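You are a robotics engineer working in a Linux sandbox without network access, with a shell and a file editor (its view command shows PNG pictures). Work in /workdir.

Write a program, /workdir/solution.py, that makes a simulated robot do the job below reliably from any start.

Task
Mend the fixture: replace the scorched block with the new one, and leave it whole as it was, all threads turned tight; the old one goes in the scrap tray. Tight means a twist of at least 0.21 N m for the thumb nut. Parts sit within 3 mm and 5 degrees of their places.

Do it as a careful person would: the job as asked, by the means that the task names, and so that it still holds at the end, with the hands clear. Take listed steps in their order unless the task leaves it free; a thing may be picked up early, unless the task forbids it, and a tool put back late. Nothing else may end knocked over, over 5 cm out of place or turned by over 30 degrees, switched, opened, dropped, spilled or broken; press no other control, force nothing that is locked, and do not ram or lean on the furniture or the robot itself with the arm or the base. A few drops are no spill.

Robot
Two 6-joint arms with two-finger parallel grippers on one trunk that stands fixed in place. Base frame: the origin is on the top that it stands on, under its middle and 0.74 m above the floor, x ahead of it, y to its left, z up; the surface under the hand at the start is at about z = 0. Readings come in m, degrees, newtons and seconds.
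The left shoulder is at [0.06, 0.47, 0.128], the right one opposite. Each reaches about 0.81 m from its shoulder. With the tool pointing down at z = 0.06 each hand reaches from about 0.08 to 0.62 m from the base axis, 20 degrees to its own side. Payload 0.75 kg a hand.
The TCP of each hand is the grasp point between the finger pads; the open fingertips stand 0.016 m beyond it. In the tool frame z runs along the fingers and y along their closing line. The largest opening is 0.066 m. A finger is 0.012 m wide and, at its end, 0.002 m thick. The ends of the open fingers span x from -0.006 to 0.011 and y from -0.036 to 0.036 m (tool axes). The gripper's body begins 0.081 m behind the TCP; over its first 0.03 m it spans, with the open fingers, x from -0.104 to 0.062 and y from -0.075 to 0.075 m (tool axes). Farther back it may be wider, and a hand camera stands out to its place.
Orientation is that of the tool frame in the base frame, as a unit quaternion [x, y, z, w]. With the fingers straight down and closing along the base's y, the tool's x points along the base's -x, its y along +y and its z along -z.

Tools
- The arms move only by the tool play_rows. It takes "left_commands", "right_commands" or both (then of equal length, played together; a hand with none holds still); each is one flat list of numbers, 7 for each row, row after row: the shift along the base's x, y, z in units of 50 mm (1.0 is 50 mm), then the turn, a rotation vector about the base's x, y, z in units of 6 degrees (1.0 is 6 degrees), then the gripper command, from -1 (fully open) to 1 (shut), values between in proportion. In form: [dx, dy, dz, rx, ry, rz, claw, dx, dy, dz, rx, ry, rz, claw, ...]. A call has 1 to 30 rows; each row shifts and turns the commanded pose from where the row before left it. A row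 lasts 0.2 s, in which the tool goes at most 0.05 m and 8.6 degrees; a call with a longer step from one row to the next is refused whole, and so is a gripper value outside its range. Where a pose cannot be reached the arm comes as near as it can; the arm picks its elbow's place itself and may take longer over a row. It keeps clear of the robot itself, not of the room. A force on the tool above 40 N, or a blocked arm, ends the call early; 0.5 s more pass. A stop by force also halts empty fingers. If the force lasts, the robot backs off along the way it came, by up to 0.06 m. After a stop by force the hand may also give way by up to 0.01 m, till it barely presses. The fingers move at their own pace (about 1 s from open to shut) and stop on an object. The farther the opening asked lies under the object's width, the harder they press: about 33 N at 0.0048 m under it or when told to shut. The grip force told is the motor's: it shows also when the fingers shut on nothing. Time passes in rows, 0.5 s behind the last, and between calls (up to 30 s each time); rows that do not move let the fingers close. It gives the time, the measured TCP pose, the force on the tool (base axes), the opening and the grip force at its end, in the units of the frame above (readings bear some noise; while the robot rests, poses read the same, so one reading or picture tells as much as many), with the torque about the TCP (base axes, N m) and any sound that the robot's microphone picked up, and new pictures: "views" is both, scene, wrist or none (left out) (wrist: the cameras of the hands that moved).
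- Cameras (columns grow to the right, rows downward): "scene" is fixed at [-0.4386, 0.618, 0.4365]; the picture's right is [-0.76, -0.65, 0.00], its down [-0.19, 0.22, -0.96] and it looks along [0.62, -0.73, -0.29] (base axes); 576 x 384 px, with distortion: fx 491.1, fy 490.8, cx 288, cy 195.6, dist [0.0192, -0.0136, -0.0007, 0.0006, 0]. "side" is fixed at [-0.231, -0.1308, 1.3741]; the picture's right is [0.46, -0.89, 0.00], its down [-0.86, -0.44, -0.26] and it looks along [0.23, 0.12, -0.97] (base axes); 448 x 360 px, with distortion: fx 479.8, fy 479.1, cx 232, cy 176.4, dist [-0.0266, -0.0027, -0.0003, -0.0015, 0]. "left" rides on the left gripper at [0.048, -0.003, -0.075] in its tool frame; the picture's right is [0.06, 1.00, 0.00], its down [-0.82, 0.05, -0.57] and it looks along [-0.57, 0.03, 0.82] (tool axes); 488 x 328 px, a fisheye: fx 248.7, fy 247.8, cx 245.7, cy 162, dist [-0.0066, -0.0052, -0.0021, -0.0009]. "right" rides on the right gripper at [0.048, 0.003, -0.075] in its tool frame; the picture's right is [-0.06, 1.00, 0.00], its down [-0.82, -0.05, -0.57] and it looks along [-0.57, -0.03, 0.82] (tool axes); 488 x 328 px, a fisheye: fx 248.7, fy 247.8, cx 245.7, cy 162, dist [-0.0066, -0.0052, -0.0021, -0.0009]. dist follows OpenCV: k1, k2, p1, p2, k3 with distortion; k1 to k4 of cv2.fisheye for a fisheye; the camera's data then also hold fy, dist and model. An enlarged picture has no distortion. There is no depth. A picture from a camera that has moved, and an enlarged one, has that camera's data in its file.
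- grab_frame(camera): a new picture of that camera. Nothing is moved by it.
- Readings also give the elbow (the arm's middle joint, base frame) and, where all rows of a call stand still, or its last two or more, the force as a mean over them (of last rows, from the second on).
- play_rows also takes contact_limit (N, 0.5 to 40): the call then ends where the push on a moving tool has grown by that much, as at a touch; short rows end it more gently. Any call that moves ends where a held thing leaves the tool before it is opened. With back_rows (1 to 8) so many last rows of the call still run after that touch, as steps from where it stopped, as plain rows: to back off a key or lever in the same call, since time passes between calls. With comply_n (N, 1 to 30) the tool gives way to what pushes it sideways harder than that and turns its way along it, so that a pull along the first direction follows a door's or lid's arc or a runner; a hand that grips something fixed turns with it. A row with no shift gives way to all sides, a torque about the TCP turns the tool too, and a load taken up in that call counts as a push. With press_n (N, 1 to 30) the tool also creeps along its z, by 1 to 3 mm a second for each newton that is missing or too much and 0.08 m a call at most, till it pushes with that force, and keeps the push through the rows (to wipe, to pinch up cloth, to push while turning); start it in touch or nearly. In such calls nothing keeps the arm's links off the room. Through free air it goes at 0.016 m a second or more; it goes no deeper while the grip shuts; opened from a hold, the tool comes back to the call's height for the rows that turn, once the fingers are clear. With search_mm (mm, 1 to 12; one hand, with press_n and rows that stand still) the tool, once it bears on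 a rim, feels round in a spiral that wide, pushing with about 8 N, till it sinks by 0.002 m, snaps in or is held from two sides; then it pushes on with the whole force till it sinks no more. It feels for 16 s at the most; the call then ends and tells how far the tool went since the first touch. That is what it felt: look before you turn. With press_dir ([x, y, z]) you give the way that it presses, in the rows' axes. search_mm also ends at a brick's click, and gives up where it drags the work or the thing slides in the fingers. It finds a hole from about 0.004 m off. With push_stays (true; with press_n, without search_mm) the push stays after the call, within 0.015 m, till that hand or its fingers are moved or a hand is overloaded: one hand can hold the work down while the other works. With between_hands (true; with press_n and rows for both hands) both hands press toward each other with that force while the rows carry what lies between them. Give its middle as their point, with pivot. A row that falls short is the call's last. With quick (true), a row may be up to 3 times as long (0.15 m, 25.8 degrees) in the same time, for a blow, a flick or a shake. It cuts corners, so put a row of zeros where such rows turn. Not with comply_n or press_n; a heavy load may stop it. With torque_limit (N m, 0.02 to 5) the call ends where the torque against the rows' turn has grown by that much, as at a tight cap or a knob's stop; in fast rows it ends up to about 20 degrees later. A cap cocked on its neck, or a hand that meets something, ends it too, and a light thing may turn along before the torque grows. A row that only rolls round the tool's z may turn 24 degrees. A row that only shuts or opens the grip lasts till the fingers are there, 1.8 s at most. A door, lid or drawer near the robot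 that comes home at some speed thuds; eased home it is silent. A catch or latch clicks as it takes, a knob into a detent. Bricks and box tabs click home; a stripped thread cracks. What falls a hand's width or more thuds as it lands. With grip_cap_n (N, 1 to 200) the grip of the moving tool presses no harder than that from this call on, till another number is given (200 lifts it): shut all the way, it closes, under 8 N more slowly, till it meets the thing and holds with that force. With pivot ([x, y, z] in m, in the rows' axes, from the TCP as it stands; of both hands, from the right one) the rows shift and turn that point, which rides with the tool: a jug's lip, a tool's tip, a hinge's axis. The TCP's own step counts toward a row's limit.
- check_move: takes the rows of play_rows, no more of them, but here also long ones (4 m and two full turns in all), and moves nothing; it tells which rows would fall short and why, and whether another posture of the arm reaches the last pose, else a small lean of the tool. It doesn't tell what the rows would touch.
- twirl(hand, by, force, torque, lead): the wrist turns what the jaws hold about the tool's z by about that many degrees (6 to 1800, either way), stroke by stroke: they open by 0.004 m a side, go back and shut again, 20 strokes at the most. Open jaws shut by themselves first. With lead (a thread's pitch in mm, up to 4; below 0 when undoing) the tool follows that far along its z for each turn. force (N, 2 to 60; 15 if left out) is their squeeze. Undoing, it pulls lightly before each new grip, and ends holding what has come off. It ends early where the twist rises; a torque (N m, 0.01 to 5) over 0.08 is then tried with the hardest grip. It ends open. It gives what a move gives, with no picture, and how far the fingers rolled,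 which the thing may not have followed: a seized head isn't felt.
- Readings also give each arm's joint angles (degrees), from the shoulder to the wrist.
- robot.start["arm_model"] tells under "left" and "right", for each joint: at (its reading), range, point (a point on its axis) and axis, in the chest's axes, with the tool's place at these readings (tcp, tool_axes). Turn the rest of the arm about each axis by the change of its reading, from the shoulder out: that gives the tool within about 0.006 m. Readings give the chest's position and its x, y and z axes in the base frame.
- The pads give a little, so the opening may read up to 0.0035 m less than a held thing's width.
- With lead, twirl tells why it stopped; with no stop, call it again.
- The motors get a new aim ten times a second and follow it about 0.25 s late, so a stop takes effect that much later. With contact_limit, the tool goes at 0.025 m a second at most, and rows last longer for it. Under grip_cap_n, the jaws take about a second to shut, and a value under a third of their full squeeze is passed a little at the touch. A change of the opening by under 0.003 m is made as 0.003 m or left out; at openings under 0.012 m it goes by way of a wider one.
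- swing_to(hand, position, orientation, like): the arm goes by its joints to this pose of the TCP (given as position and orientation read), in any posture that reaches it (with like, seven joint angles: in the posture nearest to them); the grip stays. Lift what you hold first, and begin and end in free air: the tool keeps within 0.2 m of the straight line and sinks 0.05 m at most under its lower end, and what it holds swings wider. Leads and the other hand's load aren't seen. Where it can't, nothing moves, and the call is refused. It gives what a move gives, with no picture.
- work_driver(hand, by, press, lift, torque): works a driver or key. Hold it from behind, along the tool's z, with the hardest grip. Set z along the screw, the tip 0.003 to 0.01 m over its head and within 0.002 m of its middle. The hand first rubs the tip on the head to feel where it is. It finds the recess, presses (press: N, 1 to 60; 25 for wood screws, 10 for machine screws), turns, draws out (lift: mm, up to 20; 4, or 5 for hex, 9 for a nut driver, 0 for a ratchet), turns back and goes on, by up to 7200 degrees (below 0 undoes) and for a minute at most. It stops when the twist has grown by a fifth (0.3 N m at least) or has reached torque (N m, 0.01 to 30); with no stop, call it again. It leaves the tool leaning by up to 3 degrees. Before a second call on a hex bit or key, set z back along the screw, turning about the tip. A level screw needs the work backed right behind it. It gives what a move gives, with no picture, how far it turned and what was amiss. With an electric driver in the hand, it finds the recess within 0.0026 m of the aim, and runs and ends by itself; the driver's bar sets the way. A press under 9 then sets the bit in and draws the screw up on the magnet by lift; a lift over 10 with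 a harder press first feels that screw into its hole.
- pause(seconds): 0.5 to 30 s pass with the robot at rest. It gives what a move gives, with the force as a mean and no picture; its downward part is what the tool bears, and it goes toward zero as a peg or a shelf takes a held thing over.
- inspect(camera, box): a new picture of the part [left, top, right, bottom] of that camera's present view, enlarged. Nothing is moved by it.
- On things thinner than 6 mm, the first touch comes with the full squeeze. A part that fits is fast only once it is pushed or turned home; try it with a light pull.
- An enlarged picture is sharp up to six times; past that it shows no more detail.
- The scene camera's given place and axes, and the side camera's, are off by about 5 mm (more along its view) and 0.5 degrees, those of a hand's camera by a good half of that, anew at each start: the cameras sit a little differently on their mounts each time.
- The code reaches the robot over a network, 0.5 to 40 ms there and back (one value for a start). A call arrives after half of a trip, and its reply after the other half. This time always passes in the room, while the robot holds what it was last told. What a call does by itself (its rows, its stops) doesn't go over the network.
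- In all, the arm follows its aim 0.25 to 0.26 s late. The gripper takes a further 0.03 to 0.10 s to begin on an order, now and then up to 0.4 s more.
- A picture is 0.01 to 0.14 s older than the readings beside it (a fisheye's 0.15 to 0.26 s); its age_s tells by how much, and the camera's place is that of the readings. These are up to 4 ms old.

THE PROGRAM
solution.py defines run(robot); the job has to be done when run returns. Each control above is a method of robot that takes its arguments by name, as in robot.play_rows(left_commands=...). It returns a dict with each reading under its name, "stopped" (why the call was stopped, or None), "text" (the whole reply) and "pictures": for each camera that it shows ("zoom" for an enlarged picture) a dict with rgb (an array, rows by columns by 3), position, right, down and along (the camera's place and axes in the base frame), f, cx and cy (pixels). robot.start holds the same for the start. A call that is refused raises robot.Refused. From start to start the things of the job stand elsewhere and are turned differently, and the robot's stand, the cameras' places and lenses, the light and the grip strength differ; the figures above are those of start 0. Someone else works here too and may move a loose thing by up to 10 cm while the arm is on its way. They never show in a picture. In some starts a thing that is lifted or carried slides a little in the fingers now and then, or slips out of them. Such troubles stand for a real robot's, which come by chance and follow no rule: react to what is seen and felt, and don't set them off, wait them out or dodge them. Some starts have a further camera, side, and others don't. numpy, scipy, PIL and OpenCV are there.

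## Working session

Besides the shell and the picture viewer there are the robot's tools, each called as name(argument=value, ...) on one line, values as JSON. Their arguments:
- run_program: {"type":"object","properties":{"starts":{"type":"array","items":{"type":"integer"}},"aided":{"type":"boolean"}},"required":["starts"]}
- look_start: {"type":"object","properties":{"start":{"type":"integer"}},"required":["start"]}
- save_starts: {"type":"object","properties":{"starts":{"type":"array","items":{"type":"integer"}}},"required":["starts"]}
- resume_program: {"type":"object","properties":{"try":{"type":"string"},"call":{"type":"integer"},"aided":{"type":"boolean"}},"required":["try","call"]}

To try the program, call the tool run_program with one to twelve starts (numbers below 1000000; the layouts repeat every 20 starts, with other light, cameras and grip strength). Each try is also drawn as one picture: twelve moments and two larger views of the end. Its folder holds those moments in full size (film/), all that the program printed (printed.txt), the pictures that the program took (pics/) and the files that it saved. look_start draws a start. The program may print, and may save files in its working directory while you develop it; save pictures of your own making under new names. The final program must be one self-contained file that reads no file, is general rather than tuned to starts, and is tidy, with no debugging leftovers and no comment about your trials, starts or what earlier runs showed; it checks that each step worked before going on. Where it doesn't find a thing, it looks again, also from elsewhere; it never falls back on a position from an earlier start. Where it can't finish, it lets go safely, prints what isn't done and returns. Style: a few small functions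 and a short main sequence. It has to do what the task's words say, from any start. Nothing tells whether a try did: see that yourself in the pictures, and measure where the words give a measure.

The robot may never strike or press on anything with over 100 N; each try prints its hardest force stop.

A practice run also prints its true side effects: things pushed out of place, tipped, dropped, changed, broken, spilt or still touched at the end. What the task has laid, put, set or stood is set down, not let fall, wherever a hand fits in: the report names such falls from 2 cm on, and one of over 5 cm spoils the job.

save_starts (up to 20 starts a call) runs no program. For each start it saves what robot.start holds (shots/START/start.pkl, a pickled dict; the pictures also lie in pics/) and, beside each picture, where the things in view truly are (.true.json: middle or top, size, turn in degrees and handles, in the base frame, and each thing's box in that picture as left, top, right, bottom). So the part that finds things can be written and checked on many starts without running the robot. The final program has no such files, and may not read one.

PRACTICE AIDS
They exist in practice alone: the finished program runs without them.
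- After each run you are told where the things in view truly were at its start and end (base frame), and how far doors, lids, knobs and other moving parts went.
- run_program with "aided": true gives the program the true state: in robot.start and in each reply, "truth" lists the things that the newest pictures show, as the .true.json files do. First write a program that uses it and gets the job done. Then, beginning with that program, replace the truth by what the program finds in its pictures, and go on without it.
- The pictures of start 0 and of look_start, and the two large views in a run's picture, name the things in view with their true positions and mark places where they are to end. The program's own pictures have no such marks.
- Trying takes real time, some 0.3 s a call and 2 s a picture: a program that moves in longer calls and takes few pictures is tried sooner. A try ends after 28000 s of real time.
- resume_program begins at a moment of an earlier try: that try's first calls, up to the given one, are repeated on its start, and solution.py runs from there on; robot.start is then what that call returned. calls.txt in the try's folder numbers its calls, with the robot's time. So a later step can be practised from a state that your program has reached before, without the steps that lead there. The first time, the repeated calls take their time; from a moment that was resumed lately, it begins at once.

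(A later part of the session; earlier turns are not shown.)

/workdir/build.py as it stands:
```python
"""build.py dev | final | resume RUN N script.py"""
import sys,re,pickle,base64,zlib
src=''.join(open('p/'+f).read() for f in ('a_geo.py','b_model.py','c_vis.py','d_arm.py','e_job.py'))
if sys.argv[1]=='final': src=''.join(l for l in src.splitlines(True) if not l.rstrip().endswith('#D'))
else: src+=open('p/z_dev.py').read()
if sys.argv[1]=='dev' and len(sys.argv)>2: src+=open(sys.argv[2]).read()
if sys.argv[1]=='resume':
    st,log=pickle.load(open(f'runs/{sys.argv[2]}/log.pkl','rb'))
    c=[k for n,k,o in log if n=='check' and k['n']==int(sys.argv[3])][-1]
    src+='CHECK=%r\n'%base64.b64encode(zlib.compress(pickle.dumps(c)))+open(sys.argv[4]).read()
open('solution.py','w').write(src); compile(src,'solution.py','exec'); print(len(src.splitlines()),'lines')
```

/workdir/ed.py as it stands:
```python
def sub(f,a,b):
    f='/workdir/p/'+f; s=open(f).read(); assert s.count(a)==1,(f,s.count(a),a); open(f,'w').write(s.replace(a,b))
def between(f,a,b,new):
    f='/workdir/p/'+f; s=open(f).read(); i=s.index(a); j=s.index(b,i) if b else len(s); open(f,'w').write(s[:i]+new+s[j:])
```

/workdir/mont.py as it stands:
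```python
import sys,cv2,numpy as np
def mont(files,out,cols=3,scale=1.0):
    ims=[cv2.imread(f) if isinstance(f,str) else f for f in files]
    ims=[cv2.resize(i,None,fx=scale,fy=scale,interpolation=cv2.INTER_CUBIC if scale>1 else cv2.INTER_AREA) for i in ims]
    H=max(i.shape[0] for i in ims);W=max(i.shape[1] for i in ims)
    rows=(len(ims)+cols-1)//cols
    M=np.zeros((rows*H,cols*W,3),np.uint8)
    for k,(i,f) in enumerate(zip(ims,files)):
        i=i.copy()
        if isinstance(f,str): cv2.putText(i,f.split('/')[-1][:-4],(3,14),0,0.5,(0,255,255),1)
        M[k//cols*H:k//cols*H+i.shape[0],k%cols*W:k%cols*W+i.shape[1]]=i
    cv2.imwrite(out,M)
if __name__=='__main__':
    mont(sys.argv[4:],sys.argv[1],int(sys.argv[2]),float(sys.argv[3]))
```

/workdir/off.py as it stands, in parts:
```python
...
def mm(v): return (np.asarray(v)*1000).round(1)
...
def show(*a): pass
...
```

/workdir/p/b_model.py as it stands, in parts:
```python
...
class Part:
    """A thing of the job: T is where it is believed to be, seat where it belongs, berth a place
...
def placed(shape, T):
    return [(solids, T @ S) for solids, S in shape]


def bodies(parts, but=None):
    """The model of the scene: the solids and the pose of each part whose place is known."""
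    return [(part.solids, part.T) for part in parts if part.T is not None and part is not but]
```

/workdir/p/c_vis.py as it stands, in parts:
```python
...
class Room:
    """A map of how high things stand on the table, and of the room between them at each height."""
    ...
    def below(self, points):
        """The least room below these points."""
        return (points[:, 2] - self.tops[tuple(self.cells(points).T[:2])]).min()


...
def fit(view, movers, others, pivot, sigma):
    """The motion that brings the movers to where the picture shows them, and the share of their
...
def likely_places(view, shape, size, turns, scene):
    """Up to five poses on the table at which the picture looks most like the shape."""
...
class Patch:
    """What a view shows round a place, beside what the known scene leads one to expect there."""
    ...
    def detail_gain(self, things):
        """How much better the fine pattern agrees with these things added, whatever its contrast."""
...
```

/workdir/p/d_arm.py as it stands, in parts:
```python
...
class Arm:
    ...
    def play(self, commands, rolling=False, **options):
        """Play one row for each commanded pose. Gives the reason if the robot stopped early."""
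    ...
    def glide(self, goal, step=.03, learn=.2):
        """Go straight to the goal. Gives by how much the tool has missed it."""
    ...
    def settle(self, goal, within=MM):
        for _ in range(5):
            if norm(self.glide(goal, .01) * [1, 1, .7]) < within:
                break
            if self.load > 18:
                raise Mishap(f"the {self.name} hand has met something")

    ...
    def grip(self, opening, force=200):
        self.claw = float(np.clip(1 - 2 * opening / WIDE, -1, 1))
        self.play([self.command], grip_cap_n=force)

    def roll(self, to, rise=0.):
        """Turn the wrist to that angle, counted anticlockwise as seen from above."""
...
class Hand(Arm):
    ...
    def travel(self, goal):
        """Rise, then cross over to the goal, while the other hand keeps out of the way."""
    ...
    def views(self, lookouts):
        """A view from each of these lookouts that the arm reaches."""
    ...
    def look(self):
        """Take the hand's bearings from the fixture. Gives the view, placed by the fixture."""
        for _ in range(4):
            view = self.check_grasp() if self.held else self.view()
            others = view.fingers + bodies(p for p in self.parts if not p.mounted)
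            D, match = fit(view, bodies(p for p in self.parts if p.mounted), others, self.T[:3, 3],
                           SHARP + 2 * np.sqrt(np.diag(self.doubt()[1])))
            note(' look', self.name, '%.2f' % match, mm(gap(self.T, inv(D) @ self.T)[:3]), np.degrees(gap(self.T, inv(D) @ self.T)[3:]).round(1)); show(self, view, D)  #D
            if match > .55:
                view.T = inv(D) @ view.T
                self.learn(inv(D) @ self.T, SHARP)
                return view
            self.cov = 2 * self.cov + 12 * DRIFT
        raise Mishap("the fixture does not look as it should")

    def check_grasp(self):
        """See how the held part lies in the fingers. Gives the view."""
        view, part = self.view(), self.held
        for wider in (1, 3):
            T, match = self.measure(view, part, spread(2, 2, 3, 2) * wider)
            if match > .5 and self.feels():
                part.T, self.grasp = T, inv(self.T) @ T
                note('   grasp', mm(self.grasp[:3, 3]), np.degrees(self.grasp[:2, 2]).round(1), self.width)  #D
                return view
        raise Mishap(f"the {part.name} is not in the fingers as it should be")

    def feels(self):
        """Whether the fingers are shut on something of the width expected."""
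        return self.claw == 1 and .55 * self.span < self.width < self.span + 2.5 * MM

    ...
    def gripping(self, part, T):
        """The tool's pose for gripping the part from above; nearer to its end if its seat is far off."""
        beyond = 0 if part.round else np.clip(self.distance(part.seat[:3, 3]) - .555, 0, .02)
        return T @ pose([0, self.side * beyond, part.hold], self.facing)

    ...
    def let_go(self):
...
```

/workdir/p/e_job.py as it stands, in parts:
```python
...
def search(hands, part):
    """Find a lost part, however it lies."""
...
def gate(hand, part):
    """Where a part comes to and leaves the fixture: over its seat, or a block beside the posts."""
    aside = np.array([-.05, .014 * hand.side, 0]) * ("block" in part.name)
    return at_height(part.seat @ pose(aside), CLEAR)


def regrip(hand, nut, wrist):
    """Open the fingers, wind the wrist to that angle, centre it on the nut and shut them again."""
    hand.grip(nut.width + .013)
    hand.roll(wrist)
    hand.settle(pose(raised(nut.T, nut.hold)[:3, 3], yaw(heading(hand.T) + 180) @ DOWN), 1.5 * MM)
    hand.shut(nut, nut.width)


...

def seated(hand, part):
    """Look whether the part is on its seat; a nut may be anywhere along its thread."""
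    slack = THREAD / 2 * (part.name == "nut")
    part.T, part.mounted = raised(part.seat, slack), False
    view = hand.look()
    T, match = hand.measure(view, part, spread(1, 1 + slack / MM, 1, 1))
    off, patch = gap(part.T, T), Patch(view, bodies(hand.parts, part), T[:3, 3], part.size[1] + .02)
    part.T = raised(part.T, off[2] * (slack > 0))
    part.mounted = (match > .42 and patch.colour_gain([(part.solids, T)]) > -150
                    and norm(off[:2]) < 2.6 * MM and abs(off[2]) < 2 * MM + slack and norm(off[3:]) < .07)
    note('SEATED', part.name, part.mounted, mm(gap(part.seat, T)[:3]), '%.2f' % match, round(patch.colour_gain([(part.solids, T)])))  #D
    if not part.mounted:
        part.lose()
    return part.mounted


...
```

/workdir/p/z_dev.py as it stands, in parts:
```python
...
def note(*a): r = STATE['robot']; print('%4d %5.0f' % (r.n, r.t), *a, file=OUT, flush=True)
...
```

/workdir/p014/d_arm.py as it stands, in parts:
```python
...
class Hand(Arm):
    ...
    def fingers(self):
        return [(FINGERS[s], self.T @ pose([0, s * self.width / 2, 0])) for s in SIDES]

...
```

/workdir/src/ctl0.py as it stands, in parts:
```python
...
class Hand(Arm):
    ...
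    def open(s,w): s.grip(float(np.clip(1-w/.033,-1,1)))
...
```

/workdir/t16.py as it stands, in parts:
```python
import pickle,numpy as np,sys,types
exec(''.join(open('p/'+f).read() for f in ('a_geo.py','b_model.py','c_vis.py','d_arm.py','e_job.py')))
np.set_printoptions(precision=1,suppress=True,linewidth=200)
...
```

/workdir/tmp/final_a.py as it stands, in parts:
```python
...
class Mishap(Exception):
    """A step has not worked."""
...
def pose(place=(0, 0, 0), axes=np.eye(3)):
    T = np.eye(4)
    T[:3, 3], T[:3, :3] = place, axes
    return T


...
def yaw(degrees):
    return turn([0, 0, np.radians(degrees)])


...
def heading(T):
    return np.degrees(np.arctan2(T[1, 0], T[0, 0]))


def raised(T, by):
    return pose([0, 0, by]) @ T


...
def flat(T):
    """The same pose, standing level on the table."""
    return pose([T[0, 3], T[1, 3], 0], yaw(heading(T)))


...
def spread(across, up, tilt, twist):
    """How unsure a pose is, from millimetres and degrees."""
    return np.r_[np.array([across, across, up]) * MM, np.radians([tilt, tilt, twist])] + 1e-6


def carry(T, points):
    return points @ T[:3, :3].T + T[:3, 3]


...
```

View /workdir/tmp/m.png

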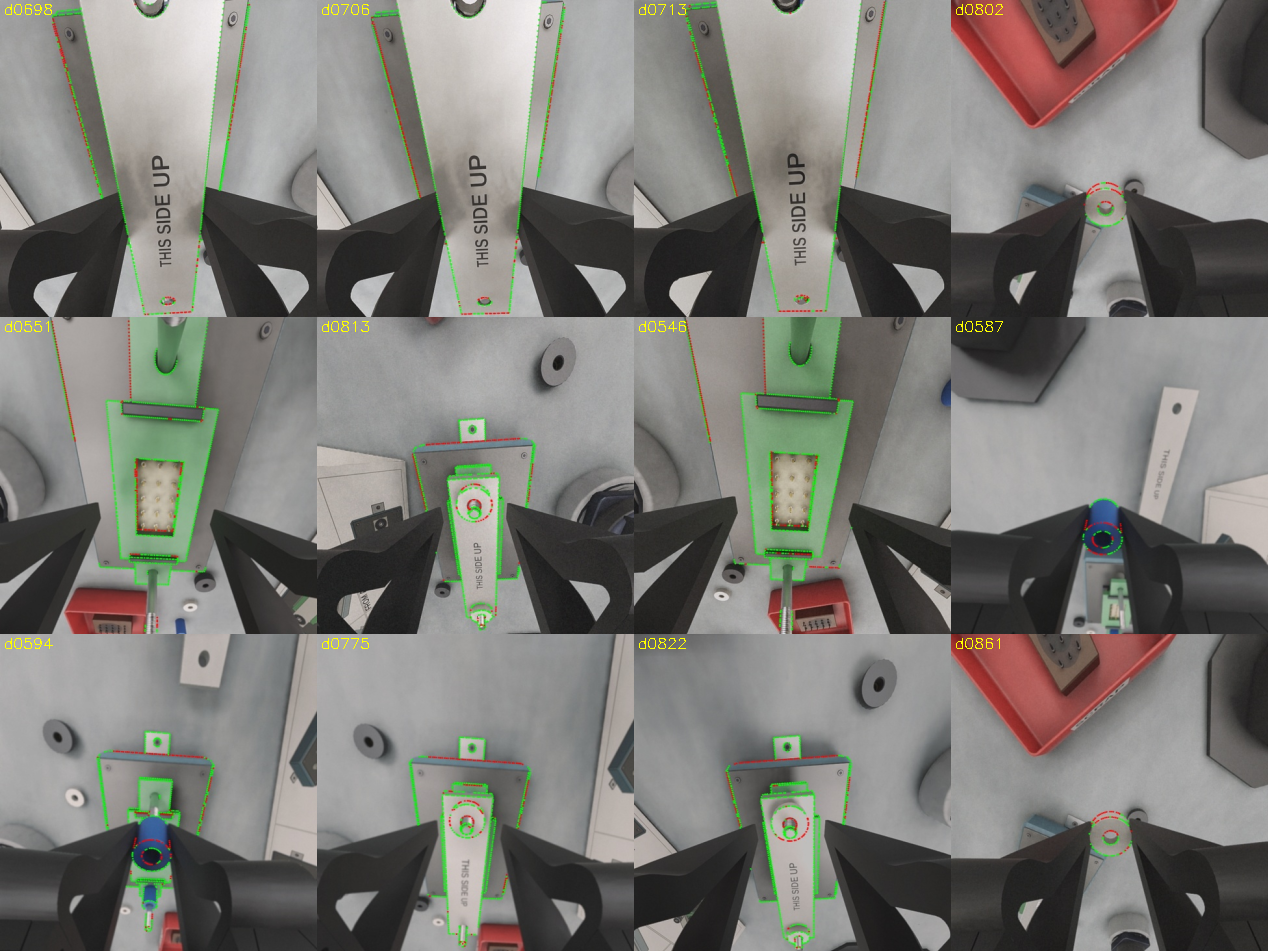

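```bash
cd /workdir; cat > tmp/e1.py <<'E'
from ed import *
D,E='d_arm.py','e_job.py'
sub(D,'''        for _ in range(4):
            view = self.check_grasp()''','''        for least in (.55, .55, .48, .42):
            view = self.check_grasp()''')
sub(D,'            if match > .55:','            if match > least:')
sub(D,'''        """See how the held part lies in the fingers. Gives the view."""
''','''        """See how the held part lies in the fingers; a faint match will do if a wider search
        finds no good one. Gives the view."""
''')
sub(D,'for wider in (1, 3):','for wider, least in ((1, .5), (3, .5), (1, .37)):')
sub(D,'if match > .5 and self.feels():','if match > least and self.feels():')
sub(E,'''def seated(hand, part):
    """Look whether the part is on its seat; a nut may be anywhere along its thread."""
''','''def seated(hand, part, felt=True):
    """Look whether the part is on its seat; a nut may be anywhere along its thread.
    A faint match will do if the hand has just felt it go there."""
''')
sub(E,'(match > .42 and','(match > (.3 if felt else .42) and')
sub(E,'''            seated(hand, part)
''','''            seated(hand, part, felt=False)
''')
E
PYTHONPATH=. python3 tmp/e1.py; python3 - <<'E'
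import glob,re,collections
R=collections.defaultdict(list)
for f in sorted(glob.glob('runs/02[01]*/out.txt')+glob.glob('runs/01[89]*/out.txt')):
    for l in open(f):
        m=re.search(r' spot ([a-z ]+) (\S+) ',l)
        if m: R[m[1]].append(float(m[2]))
        m=re.search(r'calibrate \S+ \[.*?\] (\S+)',l)
        if m: R['cal'].append(float(m[1]))
        m=re.search(r'LOWERED (.*?) (\d+) ',l)
        if m: R['dab '+m[1]].append(int(m[2]))
for k,v in R.items(): print(k,len(v),sorted(collections.Counter(round(x*20)/20 for x in v).items()))
E
```

```text
cal 96 [(0.7, 6), (0.75, 17), (0.8, 29), (0.85, 21), (0.9, 14), (0.95, 9)]
fixture 105 [(0.05, 2), (0.1, 4), (0.15, 1), (0.3, 1), (0.5, 1), (0.75, 6), (0.8, 6), (0.85, 48), (0.9, 34), (0.95, 2)]
new block 65 [(0.0, 4), (0.1, 1), (0.15, 2), (0.2, 1), (0.35, 1), (0.4, 5), (0.5, 2), (0.55, 1), (0.8, 1), (0.85, 3), (0.9, 14), (0.95, 13), (1.0, 17)]
tray 202 [(0.05, 5), (0.1, 7), (0.15, 11), (0.2, 2), (0.25, 1), (0.3, 6), (0.35, 8), (0.4, 3), (0.45, 5), (0.5, 2), (0.55, 1), (0.6, 2), (0.65, 1), (0.8, 28), (0.85, 56), (0.9, 48), (0.95, 16)]
leaflet 113 [(0.0, 4), (0.05, 9), (0.1, 10), (0.15, 15), (0.2, 8), (0.25, 8), (0.3, 2), (0.35, 2), (0.4, 2), (0.45, 9), (0.5, 18), (0.55, 8), (0.6, 4), (0.65, 11), (0.7, 3)]
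dab new block 41 [(0.0, 40), (1.0, 1)]
dab plate 25 [(0.0, 24), (1.0, 1)]
dab sleeve 52 [(0.0, 48), (1.0, 2), (2.0, 2)]
dab bridge 43 [(0.0, 24), (1.0, 10), (2.0, 7), (3.0, 2)]
dab collar 48 [(0.0, 48)]
dab nut 66 [(0.0, 48), (1.0, 11), (2.0, 6), (3.0, 1)]
```

```bash
cd /workdir; python3 - <<'E'
import glob,re,numpy as np
for f in sorted(glob.glob('runs/021*/out.txt')):
    cur=None;un=[]
    for l in open(f):
        w=l.split()
        if '===== tighten' in l: cur=[];ang=[]
        elif w[2]=='stroke' and cur is None: un.append(float(w[5]))
        elif w[2]=='stroke': cur.append(float(w[6])); ang.append((w[3],w[4]))
        elif w[2]=='TIGHT': print(f[14:17],'undo %.2f'%np.median(un),'free %.2f sd %.2f'%(np.median(cur[:-4]),np.std(cur[:-4])),cur[-6:],w[3],ang[-1])
E
grep -h TEXT runs/021*/out.txt | cut -c17-120 | sed 's/[0-9.]\+/N/g' | sort | uniq -c | sort -rn | head
```

```text
500 undo -0.03 free 0.04 sd 0.02 [0.05, 0.1, 0.17, 0.28, 0.44, 0.61] 0.58 ('-0.8', '22')
500 undo -0.03 free 0.05 sd 0.07 [0.22, 0.31, 0.38, 0.36, 0.28, 0.56] 0.44 ('-0.8', '66')
501 undo -0.01 free 0.03 sd 0.02 [0.03, 0.09, 0.1, 0.15, 0.28, 0.48] 0.39 ('-0.7', '81')
501 undo -0.01 free 0.04 sd 0.04 [0.16, 0.2, 0.2, 0.27, 0.32, 0.44] 0.4 ('-1.1', '81')
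502 undo -0.03 free 0.05 sd 0.03 [0.09, 0.1, 0.18, 0.25, 0.37, 0.54] 0.47 ('-1.1', '52')
502 undo -0.03 free 0.04 sd 0.04 [0.14, 0.17, 0.26, 0.31, 0.35, 0.42] 0.4 ('-0.6', '96')
503 undo -0.01 free 0.04 sd 0.02 [0.07, 0.08, 0.13, 0.16, 0.31, 0.46] 0.39 ('-0.9', '96')
503 undo -0.01 free 0.04 sd 0.04 [0.15, 0.2, 0.22, 0.23, 0.32, 0.43] 0.37 ('-0.8', '96')
504 undo -0.02 free 0.05 sd 0.02 [0.02, 0.13, 0.16, 0.19, 0.33, 0.5] 0.44 ('-0.8', '81')
504 undo -0.02 free 0.04 sd 0.04 [0.18, 0.18, 0.25, 0.3, 0.35, 0.47] 0.39 ('-0.9', '81')
505 undo -0.02 free 0.04 sd 0.02 [0.07, 0.08, 0.16, 0.3, 0.33, 0.46] 0.46 ('-0.6', '66')
505 undo -0.02 free 0.05 sd 0.04 [0.19, 0.15, 0.21, 0.28, 0.3, 0.4] 0.43 ('-0.8', '96')
506 undo -0.03 free 0.04 sd 0.02 [0.06, 0.06, 0.11, 0.14, 0.23, 0.44] 0.38 ('-0.7', '96')
506 undo -0.03 free 0.04 sd 0.05 [0.21, 0.25, 0.35, 0.36, 0.38, 0.5] 0.45 ('-1.1', '66')
507 undo -0.03 free 0.03 sd 0.02 [0.05, 0.08, 0.19, 0.23, 0.19, 0.42] 0.38 ('-1.1', '66')
507 undo -0.03 free 0.04 sd 0.04 [0.19, 0.21, 0.26, 0.29, 0.37, 0.51] 0.45 ('-0.9', '66')
508 undo -0.02 free 0.04 sd 0.02 [0.04, 0.03, 0.1, 0.17, 0.24, 0.45] 0.39 ('-1.1', '81')
508 undo -0.02 free 0.05 sd 0.03 [0.15, 0.15, 0.2, 0.27, 0.32, 0.42] 0.37 ('-0.9', '111')
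509 undo -0.03 free 0.04 sd 0.03 [0.12, 0.15, 0.23, 0.29, 0.41, 0.47] 0.41 ('-1.1', '66')
509 undo -0.03 free 0.04 sd 0.05 [0.22, 0.22, 0.2, 0.31, 0.41, 0.5] 0.44 ('-0.8', '81')
510 undo -0.02 free 0.04 sd 0.03 [0.1, 0.07, 0.16, 0.22, 0.38, 0.45] 0.4 ('-0.6', '66')
510 undo -0.02 free 0.05 sd 0.04 [0.21, 0.2, 0.27, 0.33, 0.42, 0.55] 0.48 ('-0.7', '96')
511 undo -0.04 free 0.04 sd 0.03 [0.1, 0.16, 0.31, 0.38, 0.39, 0.5] 0.42 ('-0.9', '52')
511 undo -0.04 free 0.05 sd 0.04 [0.16, 0.15, 0.24, 0.26, 0.33, 0.38] 0.39 ('-1.0', '111')
```

```bash
cd /workdir; cat > tmp/x7.py <<'E'

_check_on = check_on
def check_on(hands, part):
    nut = next(p for p in hands[0].parts if p.name == 'nut'); hand = nut.hands[0]
    if 'rechecked' not in STATE:
        STATE['rechecked'] = 1
        hand.travel(hand.gripping(nut, gate(hand, nut))); hand.grip(nut.width + .013); hand.look()
        goal = hand.gripping(nut, nut.T); hand.glide(raised(goal, .022), .02); hand.look(); hand.settle(goal)
        regrip(hand, nut, 60); start, out = hand.command, []
        for a in range(2, 60, 2):
            hand.play([start @ pose(axes=yaw(a))], rolling=True); out.append('%.1f:%.2f' % (60 - hand.side * np.degrees(hand.q[5]), hand.twist))
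            if hand.twist > .32: break
        note('RECHECK', *out); hand.let_go(); hand.glide(raised(hand.T, .025), .012); hand.roll(-20 * hand.side)
    _check_on(hands, part)
E
python3 build.py dev tmp/x7.py; cp -r p p022
```

```text
1563 lines
```

run_program(starts=[512,513,514,515,516,517,518,519], aided=false)

```text
start 512: the program ran to its end; ended at 1229 s after 1065 calls; force stops 0; side effects: none; picture: runs/022_start512/film.png
truly, at the start (base frame, m): new block middle [0.254, 0.192, 0.016], turned 21.0 degrees; nest plate middle [0.22, 0.01, 0.073], turned -90.0 degrees; pressure bridge middle [0.22, 0.01, 0.099], turned -90.0 degrees; spacer sleeve middle [0.22, 0.078, 0.09], turned -90.0 degrees; thrust collar middle [0.22, 0.078, 0.121], turned -90.0 degrees; spacer sleeve middle [0.22, -0.058, 0.09], turned -90.0 degrees; thrust collar middle [0.22, -0.058, 0.121], turned -90.0 degrees; thumb nut middle [0.22, 0.078, 0.134], turned -90.0 degrees; thumb nut middle [0.22, -0.058, 0.134], turned -90.0 degrees; scorched block middle [0.22, 0.01, 0.06], turned -90.0 degrees; scrap bin top [0.294, -0.209, 0.004], turned -106.0 degrees; scrap tray middle [0.294, -0.209, 0.023], turned -106.0 degrees; leaflet middle [0.535, 0.118, 0.133], turned -91.0 degrees
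truly, at the end (base frame, m): new block middle [0.22, 0.01, 0.06], turned 90.0 degrees; nest plate middle [0.22, 0.01, 0.073], turned -90.0 degrees; pressure bridge middle [0.221, 0.01, 0.099], turned -90.0 degrees; spacer sleeve middle [0.221, 0.078, 0.09], turned -105.0 degrees; thrust collar middle [0.221, 0.078, 0.121], turned -90.0 degrees; spacer sleeve middle [0.22, -0.058, 0.09], turned -90.0 degrees; thrust collar middle [0.22, -0.058, 0.121], turned -90.0 degrees; thumb nut middle [0.22, 0.078, 0.134], turned -17.0 degrees; thumb nut middle [0.22, -0.058, 0.134], turned 27.0 degrees; scorched block middle [0.295, -0.208, 0.02], turned -17.0 degrees; scrap bin top [0.294, -0.209, 0.004], turned -106.0 degrees; scrap tray middle [0.294, -0.209, 0.023], turned -106.0 degrees
real 2166 s

start 513: the program ran to its end; ended at 1247 s after 1125 calls; force stops 0; side effects: none; picture: runs/022_start513/film.png
truly, at the start (base frame, m): new block middle [0.338, 0.191, 0.016], turned -124.0 degrees; nest plate middle [0.27, 0.01, 0.073], turned -90.0 degrees; pressure bridge middle [0.27, 0.01, 0.099], turned -90.0 degrees; spacer sleeve middle [0.27, 0.078, 0.09], turned -90.0 degrees; thrust collar middle [0.27, 0.078, 0.121], turned -90.0 degrees; spacer sleeve middle [0.27, -0.058, 0.09], turned -90.0 degrees; thrust collar middle [0.27, -0.058, 0.121], turned -90.0 degrees; thumb nut middle [0.27, 0.078, 0.134], turned -90.0 degrees; thumb nut middle [0.27, -0.058, 0.134], turned -90.0 degrees; scorched block middle [0.27, 0.01, 0.06], turned -90.0 degrees; scrap bin top [0.224, -0.273, 0.004], turned -82.0 degrees; scrap tray middle [0.224, -0.273, 0.023], turned -82.0 degrees; leaflet middle [0.556, -0.057, 0.133], turned -83.0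 degrees
truly, at the end (base frame, m): new block middle [0.27, 0.01, 0.06], turned -90.0 degrees; nest plate middle [0.271, 0.009, 0.073], turned -90.0 degrees; pressure bridge middle [0.271, 0.01, 0.099], turned -90.0 degrees; spacer sleeve middle [0.27, 0.078, 0.09], turned -90.0 degrees; thrust collar middle [0.271, 0.078, 0.121], turned -89.0 degrees; spacer sleeve middle [0.27, -0.058, 0.09], turned -90.0 degrees; thrust collar middle [0.27, -0.058, 0.121], turned -90.0 degrees; thumb nut middle [0.27, 0.078, 0.134], turned -14.0 degrees; thumb nut middle [0.27, -0.058, 0.134], turned 13.0 degrees; scorched block middle [0.222, -0.272, 0.02], turned -172.0 degrees; scrap bin top [0.224, -0.273, 0.004], turned -82.0 degrees; scrap tray middle [0.224, -0.273, 0.023], turned -82.0 degrees
Mishap: the new block cannot be got at where it lies
real 2361 s

start 514: the program ran to its end; ended at 1268 s after 1125 calls; force stops 0; side effects: none; picture: runs/022_start514/film.png
truly, at the start (base frame, m): new block middle [0.305, 0.245, 0.016], turned -135.0 degrees; nest plate middle [0.22, -0.04, 0.073], turned -90.0 degrees; pressure bridge middle [0.22, -0.04, 0.099], turned -90.0 degrees; spacer sleeve middle [0.22, 0.028, 0.09], turned -90.0 degrees; thrust collar middle [0.22, 0.028, 0.121], turned -90.0 degrees; spacer sleeve middle [0.22, -0.108, 0.09], turned -90.0 degrees; thrust collar middle [0.22, -0.108, 0.121], turned -90.0 degrees; thumb nut middle [0.22, 0.028, 0.134], turned -90.0 degrees; thumb nut middle [0.22, -0.108, 0.134], turned -90.0 degrees; scorched block middle [0.22, -0.04, 0.06], turned -90.0 degrees; scrap bin top [0.249, -0.276, 0.004], turned -61.0 degrees; leaflet middle [0.509, -0.113, 0.133], turned -86.0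 degrees; scrap tray middle [0.249, -0.276, 0.023], turned -61.0 degrees
truly, at the end (base frame, m): new block middle [0.22, -0.04, 0.06], turned -90.0 degrees; nest plate middle [0.22, -0.04, 0.073], turned -90.0 degrees; pressure bridge middle [0.221, -0.04, 0.099], turned -90.0 degrees; spacer sleeve middle [0.22, 0.028, 0.09], turned -90.0 degrees; thrust collar middle [0.22, 0.029, 0.121], turned -90.0 degrees; spacer sleeve middle [0.22, -0.108, 0.09], turned -90.0 degrees; thrust collar middle [0.22, -0.107, 0.121], turned -91.0 degrees; thumb nut middle [0.22, 0.028, 0.134], turned -8.0 degrees; thumb nut middle [0.22, -0.108, 0.134], turned -2.0 degrees; scorched block middle [0.249, -0.274, 0.02], turned -150.0 degrees; scrap bin top [0.249, -0.276, 0.004], turned -61.0 degrees; scrap tray middle [0.249, -0.276, 0.023], turned -61.0 degrees
real 2340 s

start 515: the program ran to its end; ended at 1261 s after 1115 calls; force stops 0; side effects: none; picture: runs/022_start515/film.png
truly, at the start (base frame, m): new block middle [0.34, 0.11, 0.016], turned -55.0 degrees; nest plate middle [0.27, -0.04, 0.073], turned -90.0 degrees; pressure bridge middle [0.27, -0.04, 0.099], turned -90.0 degrees; spacer sleeve middle [0.27, 0.028, 0.09], turned -90.0 degrees; thrust collar middle [0.27, 0.028, 0.121], turned -90.0 degrees; spacer sleeve middle [0.27, -0.108, 0.09], turned -90.0 degrees; thrust collar middle [0.27, -0.108, 0.121], turned -90.0 degrees; thumb nut middle [0.27, 0.028, 0.134], turned -90.0 degrees; thumb nut middle [0.27, -0.108, 0.134], turned -90.0 degrees; scorched block middle [0.27, -0.04, 0.06], turned -90.0 degrees; scrap bin top [0.242, -0.33, 0.004], turned -72.0 degrees; scrap tray middle [0.242, -0.33, 0.023],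 turned -72.0 degrees; leaflet middle [0.562, 0.0, 0.133], turned -76.0 degrees
truly, at the end (base frame, m): new block middle [0.27, -0.04, 0.06], turned -90.0 degrees; nest plate middle [0.27, -0.04, 0.073], turned -90.0 degrees; pressure bridge middle [0.271, -0.04, 0.099], turned -90.0 degrees; spacer sleeve middle [0.27, 0.028, 0.09], turned -91.0 degrees; thrust collar middle [0.27, 0.028, 0.121], turned -90.0 degrees; spacer sleeve middle [0.27, -0.108, 0.09], turned -105.0 degrees; thrust collar middle [0.27, -0.108, 0.121], turned -76.0 degrees; thumb nut middle [0.27, 0.028, 0.134], turned -2.0 degrees; thumb nut middle [0.27, -0.108, 0.134], turned 38.0 degrees; scorched block middle [0.242, -0.329, 0.02], turned -161.0 degrees; scrap bin top [0.242, -0.33, 0.004], turned -72.0 degrees; scrap tray middle [0.242, -0.33, 0.023], turned -72.0 degrees
real 2215 s

start 516: the program ran to its end; ended at 1190 s after 1055 calls; force stops 0; side effects: none; picture: runs/022_start516/film.png
truly, at the start (base frame, m): new block middle [0.274, 0.351, 0.016], turned -73.0 degrees; nest plate middle [0.17, 0.01, 0.073], turned -90.0 degrees; pressure bridge middle [0.17, 0.01, 0.099], turned -90.0 degrees; spacer sleeve middle [0.17, 0.078, 0.09], turned -90.0 degrees; thrust collar middle [0.17, 0.078, 0.121], turned -90.0 degrees; spacer sleeve middle [0.17, -0.058, 0.09], turned -90.0 degrees; thrust collar middle [0.17, -0.058, 0.121], turned -90.0 degrees; thumb nut middle [0.17, 0.078, 0.134], turned -90.0 degrees; thumb nut middle [0.17, -0.058, 0.134], turned -90.0 degrees; scorched block middle [0.17, 0.01, 0.06], turned -90.0 degrees; scrap bin top [0.173, -0.23, 0.004], turned -106.0 degrees; leaflet middle [0.464, 0.034, 0.133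], turned -85.0 degrees; scrap tray middle [0.173, -0.23, 0.023], turned -106.0 degrees
truly, at the end (base frame, m): new block middle [0.17, 0.01, 0.06], turned -90.0 degrees; nest plate middle [0.171, 0.01, 0.073], turned -90.0 degrees; pressure bridge middle [0.171, 0.01, 0.099], turned -90.0 degrees; spacer sleeve middle [0.17, 0.078, 0.09], turned -90.0 degrees; thrust collar middle [0.171, 0.078, 0.121], turned -90.0 degrees; spacer sleeve middle [0.17, -0.058, 0.09], turned -90.0 degrees; thrust collar middle [0.17, -0.058, 0.121], turned -91.0 degrees; thumb nut middle [0.17, 0.078, 0.134], turned 13.0 degrees; thumb nut middle [0.17, -0.058, 0.134], turned 20.0 degrees; scorched block middle [0.173, -0.228, 0.02], turned -16.0 degrees; scrap bin top [0.173, -0.23, 0.004], turned -106.0 degrees; scrap tray middle [0.173, -0.23, 0.023], turned -106.0 degrees
real 2246 s

start 517: the program ran to its end; ended at 1207 s after 1083 calls; force stops 0; side effects: none; picture: runs/022_start517/film.png
truly, at the start (base frame, m): new block middle [0.253, 0.187, 0.016], turned 107.0 degrees; nest plate middle [0.17, 0.01, 0.073], turned -90.0 degrees; pressure bridge middle [0.17, 0.01, 0.099], turned -90.0 degrees; thrust collar middle [0.17, 0.078, 0.121], turned -90.0 degrees; spacer sleeve middle [0.17, -0.058, 0.09], turned -90.0 degrees; thrust collar middle [0.17, -0.058, 0.121], turned -90.0 degrees; thumb nut middle [0.17, 0.078, 0.134], turned -90.0 degrees; thumb nut middle [0.17, -0.058, 0.134], turned -90.0 degrees; scorched block middle [0.17, 0.01, 0.06], turned -90.0 degrees; scrap bin top [0.228, -0.293, 0.004], turned -79.0 degrees; leaflet middle [0.476, -0.084, 0.133], turned -92.0 degrees; scrap tray middle [0.228, -0.293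, 0.023], turned -79.0 degrees
truly, at the end (base frame, m): new block middle [0.17, 0.01, 0.06], turned 90.0 degrees; nest plate middle [0.17, 0.01, 0.073], turned -90.0 degrees; pressure bridge middle [0.171, 0.01, 0.099], turned -90.0 degrees; thrust collar middle [0.17, 0.078, 0.121], turned -90.0 degrees; spacer sleeve middle [0.17, -0.058, 0.09], turned -90.0 degrees; thrust collar middle [0.17, -0.058, 0.121], turned -90.0 degrees; thumb nut middle [0.17, 0.078, 0.134], turned 9.0 degrees; thumb nut middle [0.17, -0.058, 0.134], turned 17.0 degrees; scorched block middle [0.229, -0.293, 0.02], turned -169.0 degrees; scrap bin top [0.228, -0.293, 0.004], turned -79.0 degrees; scrap tray middle [0.228, -0.293, 0.023], turned -79.0 degrees; leaflet middle [0.476, -0.084, 0.133], turned -92.0 degrees
real 2176 s

start 518: the program ran to its end; ended at 1222 s after 1095 calls; force stops 0; side effects: none; picture: runs/022_start518/film.png
truly, at the start (base frame, m): new block middle [0.27, 0.237, 0.016], turned -142.0 degrees; nest plate middle [0.27, 0.01, 0.073], turned -90.0 degrees; pressure bridge middle [0.27, 0.01, 0.099], turned -90.0 degrees; spacer sleeve middle [0.27, 0.078, 0.09], turned -90.0 degrees; thrust collar middle [0.27, 0.078, 0.121], turned -90.0 degrees; spacer sleeve middle [0.27, -0.058, 0.09], turned -90.0 degrees; thrust collar middle [0.27, -0.058, 0.121], turned -90.0 degrees; thumb nut middle [0.27, 0.078, 0.134], turned -90.0 degrees; thumb nut middle [0.27, -0.058, 0.134], turned -90.0 degrees; scorched block middle [0.27, 0.01, 0.06], turned -90.0 degrees; scrap bin top [0.235, -0.333, 0.004], turned -73.0 degrees; scrap tray middle [0.235, -0.333, 0.023], turned -73.0 degrees; leaflet middle [0.546, -0.004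, 0.133], turned -91.0 degrees
truly, at the end (base frame, m): new block middle [0.27, 0.01, 0.06], turned -90.0 degrees; nest plate middle [0.271, 0.009, 0.073], turned -90.0 degrees; pressure bridge middle [0.27, 0.01, 0.099], turned -90.0 degrees; spacer sleeve middle [0.27, 0.078, 0.09], turned -88.0 degrees; thrust collar middle [0.27, 0.078, 0.121], turned -89.0 degrees; spacer sleeve middle [0.27, -0.058, 0.09], turned -90.0 degrees; thrust collar middle [0.271, -0.058, 0.121], turned -91.0 degrees; thumb nut middle [0.27, 0.078, 0.134], turned -18.0 degrees; thumb nut middle [0.27, -0.058, 0.134], turned 29.0 degrees; scorched block middle [0.238, -0.336, 0.02], turned -163.0 degrees; scrap bin top [0.235, -0.333, 0.004], turned -73.0 degrees; scrap tray middle [0.235, -0.333, 0.023], turned -73.0 degrees
real 2166 s

start 519: the program ran to its end; ended at 1227 s after 1084 calls; force stops 0; side effects: none; picture: runs/022_start519/film.png
truly, at the start (base frame, m): new block middle [0.276, 0.316, 0.016], turned -58.0 degrees; nest plate middle [0.22, 0.06, 0.073], turned -90.0 degrees; pressure bridge middle [0.22, 0.06, 0.099], turned -90.0 degrees; spacer sleeve middle [0.22, 0.128, 0.09], turned -90.0 degrees; thrust collar middle [0.22, 0.128, 0.121], turned -90.0 degrees; spacer sleeve middle [0.22, -0.008, 0.09], turned -90.0 degrees; thrust collar middle [0.22, -0.008, 0.121], turned -90.0 degrees; thumb nut middle [0.22, 0.128, 0.134], turned -90.0 degrees; thumb nut middle [0.22, -0.008, 0.134], turned -90.0 degrees; scorched block middle [0.22, 0.06, 0.06], turned -90.0 degrees; scrap bin top [0.187, -0.234, 0.004], turned -126.0 degrees; leaflet middle [0.496, 0.09, 0.133], turned -84.0 degrees; scrap tray middle [0.187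, -0.234, 0.023], turned -126.0 degrees
truly, at the end (base frame, m): new block middle [0.22, 0.06, 0.06], turned -90.0 degrees; nest plate middle [0.221, 0.059, 0.073], turned -90.0 degrees; pressure bridge middle [0.22, 0.06, 0.099], turned -90.0 degrees; spacer sleeve middle [0.22, 0.128, 0.09], turned -90.0 degrees; thrust collar middle [0.221, 0.128, 0.121], turned -90.0 degrees; spacer sleeve middle [0.22, -0.008, 0.09], turned -90.0 degrees; thrust collar middle [0.22, -0.008, 0.121], turned -90.0 degrees; thumb nut middle [0.22, 0.128, 0.134], turned -4.0 degrees; thumb nut middle [0.22, -0.008, 0.134], turned 13.0 degrees; scorched block middle [0.188, -0.232, 0.02], turned -36.0 degrees; scrap bin top [0.187, -0.234, 0.004], turned -126.0 degrees; scrap tray middle [0.187, -0.234, 0.023], turned -126.0 degrees
real 2291 s
```

```bash
cd /workdir; for d in runs/022*; do echo $(grep TIGHT $d/out.txt | awk '{print $4}') $(grep RECHECK $d/out.txt | cut -c12-); done; grep "spot new\|spot leaf" runs/022_start513/out.txt; sed -n '/put_on.*new block/,/grasp/p' runs/022_start513/out.txt | grep -v glide | cut -c1-170 | head -30
```

```text
0.4 0.38 RECHECK 0.1:0.30 0.4:0.55
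0.51 0.45 RECHECK 0.8:0.23 2.0:0.26 3.6:0.38
0.51 0.38 RECHECK 0.6:0.26 1.8:0.44
0.43 0.37 RECHECK 0.3:0.29 2.4:0.26 5.2:0.11 6.9:0.20 8.7:0.21 10.1:0.27 11.4:0.43
0.51 0.4 RECHECK 0.9:0.24 3.6:0.10 5.2:0.23 6.5:0.29 7.9:0.41
0.55 0.56 RECHECK 1.8:0.12 3.1:0.20 5.0:0.20 6.6:0.30 8.1:0.39
0.42 0.37 RECHECK -0.0:0.30 0.8:0.51
0.4 0.43 RECHECK 0.3:0.25 2.3:0.30 5.0:0.12 6.8:0.17 8.4:0.26 9.8:0.33
  24    24  spot new block 0.00 [220.  56.   0.] 0
  24    24  spot new block 0.31 [-116.5  392.     0.4] 3
  24    24  spot new block 0.32 [-129.8  393.2   -1.5] -89
  30    30  spot new block 0.24 [485.3 -38.   -0.4] 77
  30    30  spot new block 0.85 [ 62.7 383.4  -1.7] -88
  44    44  spot leaflet 0.49 [551.  -58.9  15.2] 9
 423   517 ===== put_on left right new block
 434   523 MISHAP the new block cannot be got at where it lies
 434   523 ===== mishap left new block
 437   525  chosen left 0.000 [ 62.7 398.4 190.9] lean 0 heading 90 refused 0
 441   528  identify new block match 0.00 gain 0 [ 61.1 390.7  20.7] tilt 0 from [ 62.7 383.4  10.9]
 447   533    spot 0.00 [312.  316.   10.9]
 447   533    spot 0.00 [244.  314.   10.9]
 447   533    spot 0.00 [174.  322.   10.9]
 453   537    spot 0.09 [242.   32.   10.9]
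 455   538  identify new block match 0.00 gain 0 [243.6  55.   33.2] tilt 179 from [233.3  73.5  52.6]
 455   538    spot 0.03 [322.  138.   10.9]
 455   538    spot 0.03 [332.  190.   10.9]
 461   544    spot 0.04 [256.  -74.   10.9]
 461   544    spot 0.01 [340.  190.   10.9]
 461   544    spot 0.01 [380.  224.   10.9]
 467   548    spot 0.76 [348.  188.   10.9]
 469   550  identify new block match 0.74 gain 873 [341.7 188.2  13.3] tilt 0 from [348.  188.   10.9]
 469   550    spot 0.35 [248.  -74.   10.9]
 471   554  identify new block match 0.00 gain 0 [254.2 -49.2  18.1] tilt 0 from [243.7 -36.6  53.1]
 471   554    spot 0.25 [254.  -22.   10.9]
 473   557  identify new block match 0.00 gain 0 [257.5 -12.8  24.2] tilt 0 from [248.9   9.2  53.8]
 474   557  chosen left 0.000 [341.7 203.2 193.3] lean 0 heading 90 refused 0
 478   562  identify new block match 0.82 gain 739 [343.6 188.7  12.2] tilt 1 from [341.7 188.2  13.3]
 480   567  identify new block match 0.76 gain 749 [343.4 188.6  12.4] tilt 0 from [343.6 188.7  12.2]
 481   567  chosen left 0.225 [343.1 188.7  27.5] lean 0 heading 57 refused 0
 487   576  measure new block 0.91 moved [-0.3 -0.  -0.2] [-0.1  0.2  0. ] at [343.3 188.6   1.4]
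 490   579  measure new block 0.94 moved [-0.3  0.2 -0.9] [0.1 0.2 0. ] at [343.  188.8   0.5]
 496   586  measure new block 0.88 moved [ 0.2 -0.1 -1.1] [-0.4  1.7 -0.8] at [342.5 187.4 157.6]
 496   586    grasp [ 0.   0.1 27.1] [1.3 1.2] 0.0454
```

```bash
cd /workdir; python3 - <<'E'
import glob,re,numpy as np,collections
np.set_printoptions(precision=2,suppress=True,linewidth=250)
R=[collections.defaultdict(list),collections.defaultdict(list)]; H=[[],[]]
for f in sorted(glob.glob('runs/02[12]*/out.txt')+glob.glob('runs/018*/out.txt')):
    k=-1
    for l in open(f):
        w=l.split()
        if '===== tighten' in l: k+=1; s=0; last=999; H[k].append(w[4][0])
        elif w[2]=='stroke' and 0<=k<2:
            a=float(w[4])
            if a>=last: s+=1
            last=a; R[k][s*310+155-a].append((float(w[6]),float(w[-1])))
for k in (0,1):
    print('nut',k,''.join(H[k]))
    print(' '.join('%d:%.2f/%.0f(%d)'%(a,*np.median(v,0),len(v)) for a,v in sorted(R[k].items()) if a>2300 or a%310==0))
E
grep -n "RECHECK" runs/022_start517/out.txt; grep -n "=====" runs/022_start517/out.txt | tail -5
```

```text
nut 0 rrrrrrrrrrrrrrrrrrrrrrrrrrrrrrrr
310:0.04/-1(32) 620:0.04/0(32) 930:0.03/0(32) 1240:0.03/1(32) 1550:0.03/0(32) 1860:0.04/-1(32) 2170:0.05/-0(32) 2303:0.33/-8(2) 2318:0.02/-10(1) 2332:0.12/-12(1) 2347:0.06/-7(1) 2362:0.10/-6(1) 2377:0.07/-6(1) 2391:0.08/-5(1) 2406:0.12/-6(1) 2421:0.09/-3(1) 2436:0.11/-2(1) 2450:0.10/-4(1) 2465:0.11/-4(1) 2480:0.11/-7(1) 2495:0.13/-13(1) 2510:0.15/-12(1) 2524:0.27/-12(1) 2539:0.36/-12(1) 2554:0.56/-12(1)
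nut 1 llllllllllllllllllllllllllllllll
310:0.03/-2(32) 620:0.04/-0(32) 930:0.03/0(32) 1240:0.02/0(32) 1550:0.03/-0(32) 1860:0.04/0(32) 2170:0.19/-2(32) 2303:0.03/0(2) 2318:0.06/1(2) 2332:0.06/-1(2) 2347:0.04/-0(2) 2362:0.03/-0(2) 2377:0.07/-0(2) 2391:0.06/-0(2) 2406:0.09/0(2) 2421:0.07/0(2) 2436:0.10/-2(2) 2450:0.12/-2(2) 2465:0.17/-2(2) 2480:0.22/-2(2) 2495:0.23/-1(2) 2510:0.30/2(2) 2524:0.36/-1(2) 2539:0.47/1(2)
864:1071  1197 RECHECK 1.8:0.12 3.1:0.20 5.0:0.20 6.6:0.30 8.1:0.39
658: 795   872 ===== put_on right nut
689: 828   902 ===== tighten right nut
756: 921  1023 ===== put_on left nut
787: 955  1055 ===== tighten left nut
853:1048  1175 ===== check_on right scorched block
```

```bash
cd /workdir; python3 mont.py tmp/m.png 2 0.9 runs/022_start513/d0024.jpg runs/022_start513/d0030.jpg
```

```text
(no output)
```

View /workdir/tmp/m.png

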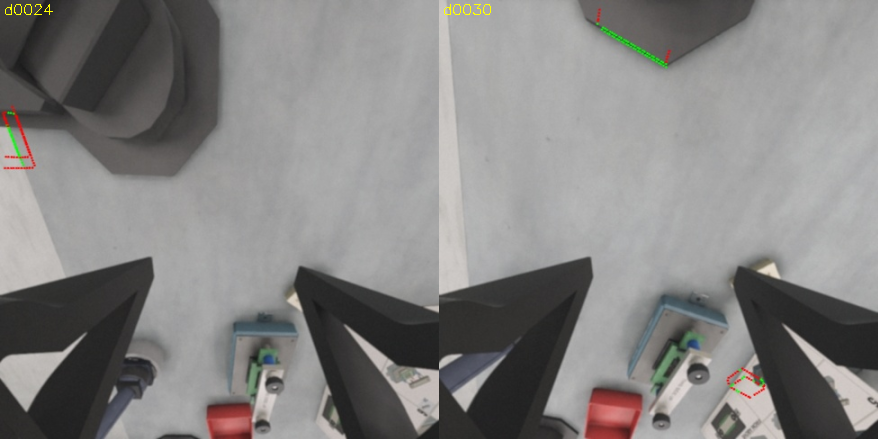

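```bash
cd /workdir; cat > tmp/e1.py <<'E'
from ed import *
between('e_job.py','    shape, scene = shape or','    raise Mishap(f"the {part.name} is not to be found")','''    shape, room = shape or [(part.solids, np.eye(4))], Room(bodies(hands[0].parts, part))
    for view in chain(*(hand.views(hand.lookouts[::order]) for hand in hands)):
        for T in likely_places(view, shape, part.size, [yaw(a) for a in turns], room.scene):
            D, match = fit(view, placed(shape, T), view.fingers + room.scene, T[:3, 3], spread(8, 8, 2.5, 6))
            T = D @ T
            patch = Patch(view, room.scene, carry(T, part.middle), 1.3 * part.size[1] + .01)
            vacant = room.below(carry(flat(T), part.middle[None])) > 0
            note(' spot', part.name, '%.2f' % match, mm(T[:3, 3]), round(heading(T)), vacant); show(hands[0], view)  #D
            if vacant and match > least and patch.detail_gain(placed(shape, T)) > 120:
                return T
''')
E
PYTHONPATH=. python3 tmp/e1.py; OMP_NUM_THREADS=1 python3 - <<'E'
from off import *
r=Room([]); print([r.below(Part(n).middle[None]) for n in ('fixture','tray','leaflet','new block')])
import re,collections
R=[collections.defaultdict(list),collections.defaultdict(list)]; U=[]
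for f in sorted(glob.glob('runs/02[12]*/out.txt')+glob.glob('runs/018*/out.txt')):
    k=-1
    for l in open(f):
        w=l.split()
        if '===== tighten' in l: k+=1; s=0; last=999
        elif w[2]=='stroke' and 0<=k<2:
            a=float(w[4])
            if a>=last: s+=1
            last=a; R[k][s*310+155-a].append((float(w[6]),float(w[-1])))
for k in (0,1):
    print(' '.join('%d:%.2f/%.0f(%d)'%(a,*np.median(v,0),len(v)) for a,v in sorted(R[k].items()) if 2100<a<2300))
E
sed -n '853,868p' runs/022_start517/out.txt | cut -c1-130; sed -n '1060,1073p' runs/022_start517/calls.txt | cut -c1-120; ls runs | cut -c1-3 | uniq | tr '\n' ' '; grep -il "crack" runs/*/printed.txt runs/*/out.txt 2>/dev/null | head
```

```text
[np.float64(0.021), np.float64(0.002), np.float64(0.09166666666666667), np.float64(0.0109)]
2111:0.05/0(32) 2126:0.05/0(32) 2140:0.05/0(32) 2155:0.05/-0(32) 2170:0.05/-0(32) 2185:0.08/-2(32) 2200:0.14/-2(32) 2214:0.19/-3(32) 2229:0.29/-2(32) 2244:0.41/-2(26) 2259:0.46/-3(14) 2273:0.50/-3(5) 2288:0.24/-5(2)
2111:0.09/-3(32) 2126:0.12/-2(32) 2140:0.14/-1(32) 2155:0.15/-2(32) 2170:0.19/-2(32) 2185:0.22/0(32) 2200:0.27/0(32) 2214:0.33/-0(32) 2229:0.40/0(28) 2244:0.43/1(14) 2259:0.50/1(7) 2273:0.04/-1(3) 2288:0.05/-1(3)
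1048  1175 ===== check_on right scorched block
1050  1178    glide [ 10.1 274.8 128.1] miss [-0.5  0.1  2.5] z 302.5 F [0.0, -0.6, -2.4]
1052  1181    glide [  -2.2  288.3 -122.8] miss [ 2.6 -2.4 -2.3] z 174.2 F [-1.7, -3.9, -0.9]
1055  1183  look right 0.82 [ 0.2 -0.1  0.5] [ 0.1 -0.1  0.1]
1056  1184    glide [-2.7  2.1 -7.5] miss [ 2.4 -1.1 -1.4] z 165.6 F [0.5, 0.2, 1.7]
1058  1185  look right 0.84 [ 0.1 -0.3  0.4] [-0.   0.1 -0. ]
1059  1187    glide [ -2.3   1.3 -20.5] miss [-0.9 -0.9 -0.9] z 144.1 F [0.8, 1.2, 1.7]
1060  1188    glide [0.9 0.9 0.9] miss [-0.6  1.1  1.4] z 146.4 F [-1.8, -4.0, -1.8]
1061  1188    glide [ 0.6 -1.1 -1.4] miss [-0.4  0.8  1.1] z 146.1 F [0.5, 2.7, 1.2]
1062  1189    glide [ 0.4 -0.8 -1.1] miss [-0.3  0.6  1. ] z 146.0 F [0.3, 2.2, 1.0]
1065  1192    glide [ 0.2 -0.4 -0.8] miss [-0.6 -0.6 -0.8] z 144.2 F [1.5, 3.0, 1.2]
1071  1197 RECHECK 1.8:0.12 3.1:0.20 5.0:0.20 6.6:0.30 8.1:0.39
1074  1200    glide [ 0.  0. 25.] miss [ 0.3 -0.3  0.6] z 169.7 F [-0.3, 0.4, -3.0]
1076  1201  chosen right 0.000 [ 225.5 -312.3  182.8] lean 0 heading -90 refused 0
1078  1204    glide [  57.3 -248.7   12.9] miss [-1.3  2.2  0.6] z 183.4 F [2.2, 2.1, 0.8]
1080  1205  measure scorched block 0.91 moved [-0.9 -0.4  1.5] [ 0.4 -0.1 -0.3] at [ 224.6 -297.7    4.3]
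1060 1187.6 s play_rows
1061 1188.5 s play_rows
1062 1189.4 s play_rows
1063 1190.1 s play_rows
1064 1191.2 s play_rows
1065 1192.1 s play_rows
1066 1193.2 s play_rows
1067 1194.0 s play_rows
1068 1194.7 s play_rows
1069 1195.4 s play_rows
1070 1196.1 s play_rows
1071 1196.8 s play_rows
1072 1197.5 s play_rows
1073 1198.4 s play_rows
002 003 004 005 006 007 008 009 010 011 012 013 014 015 016 017 018 019 020 021 022 
```

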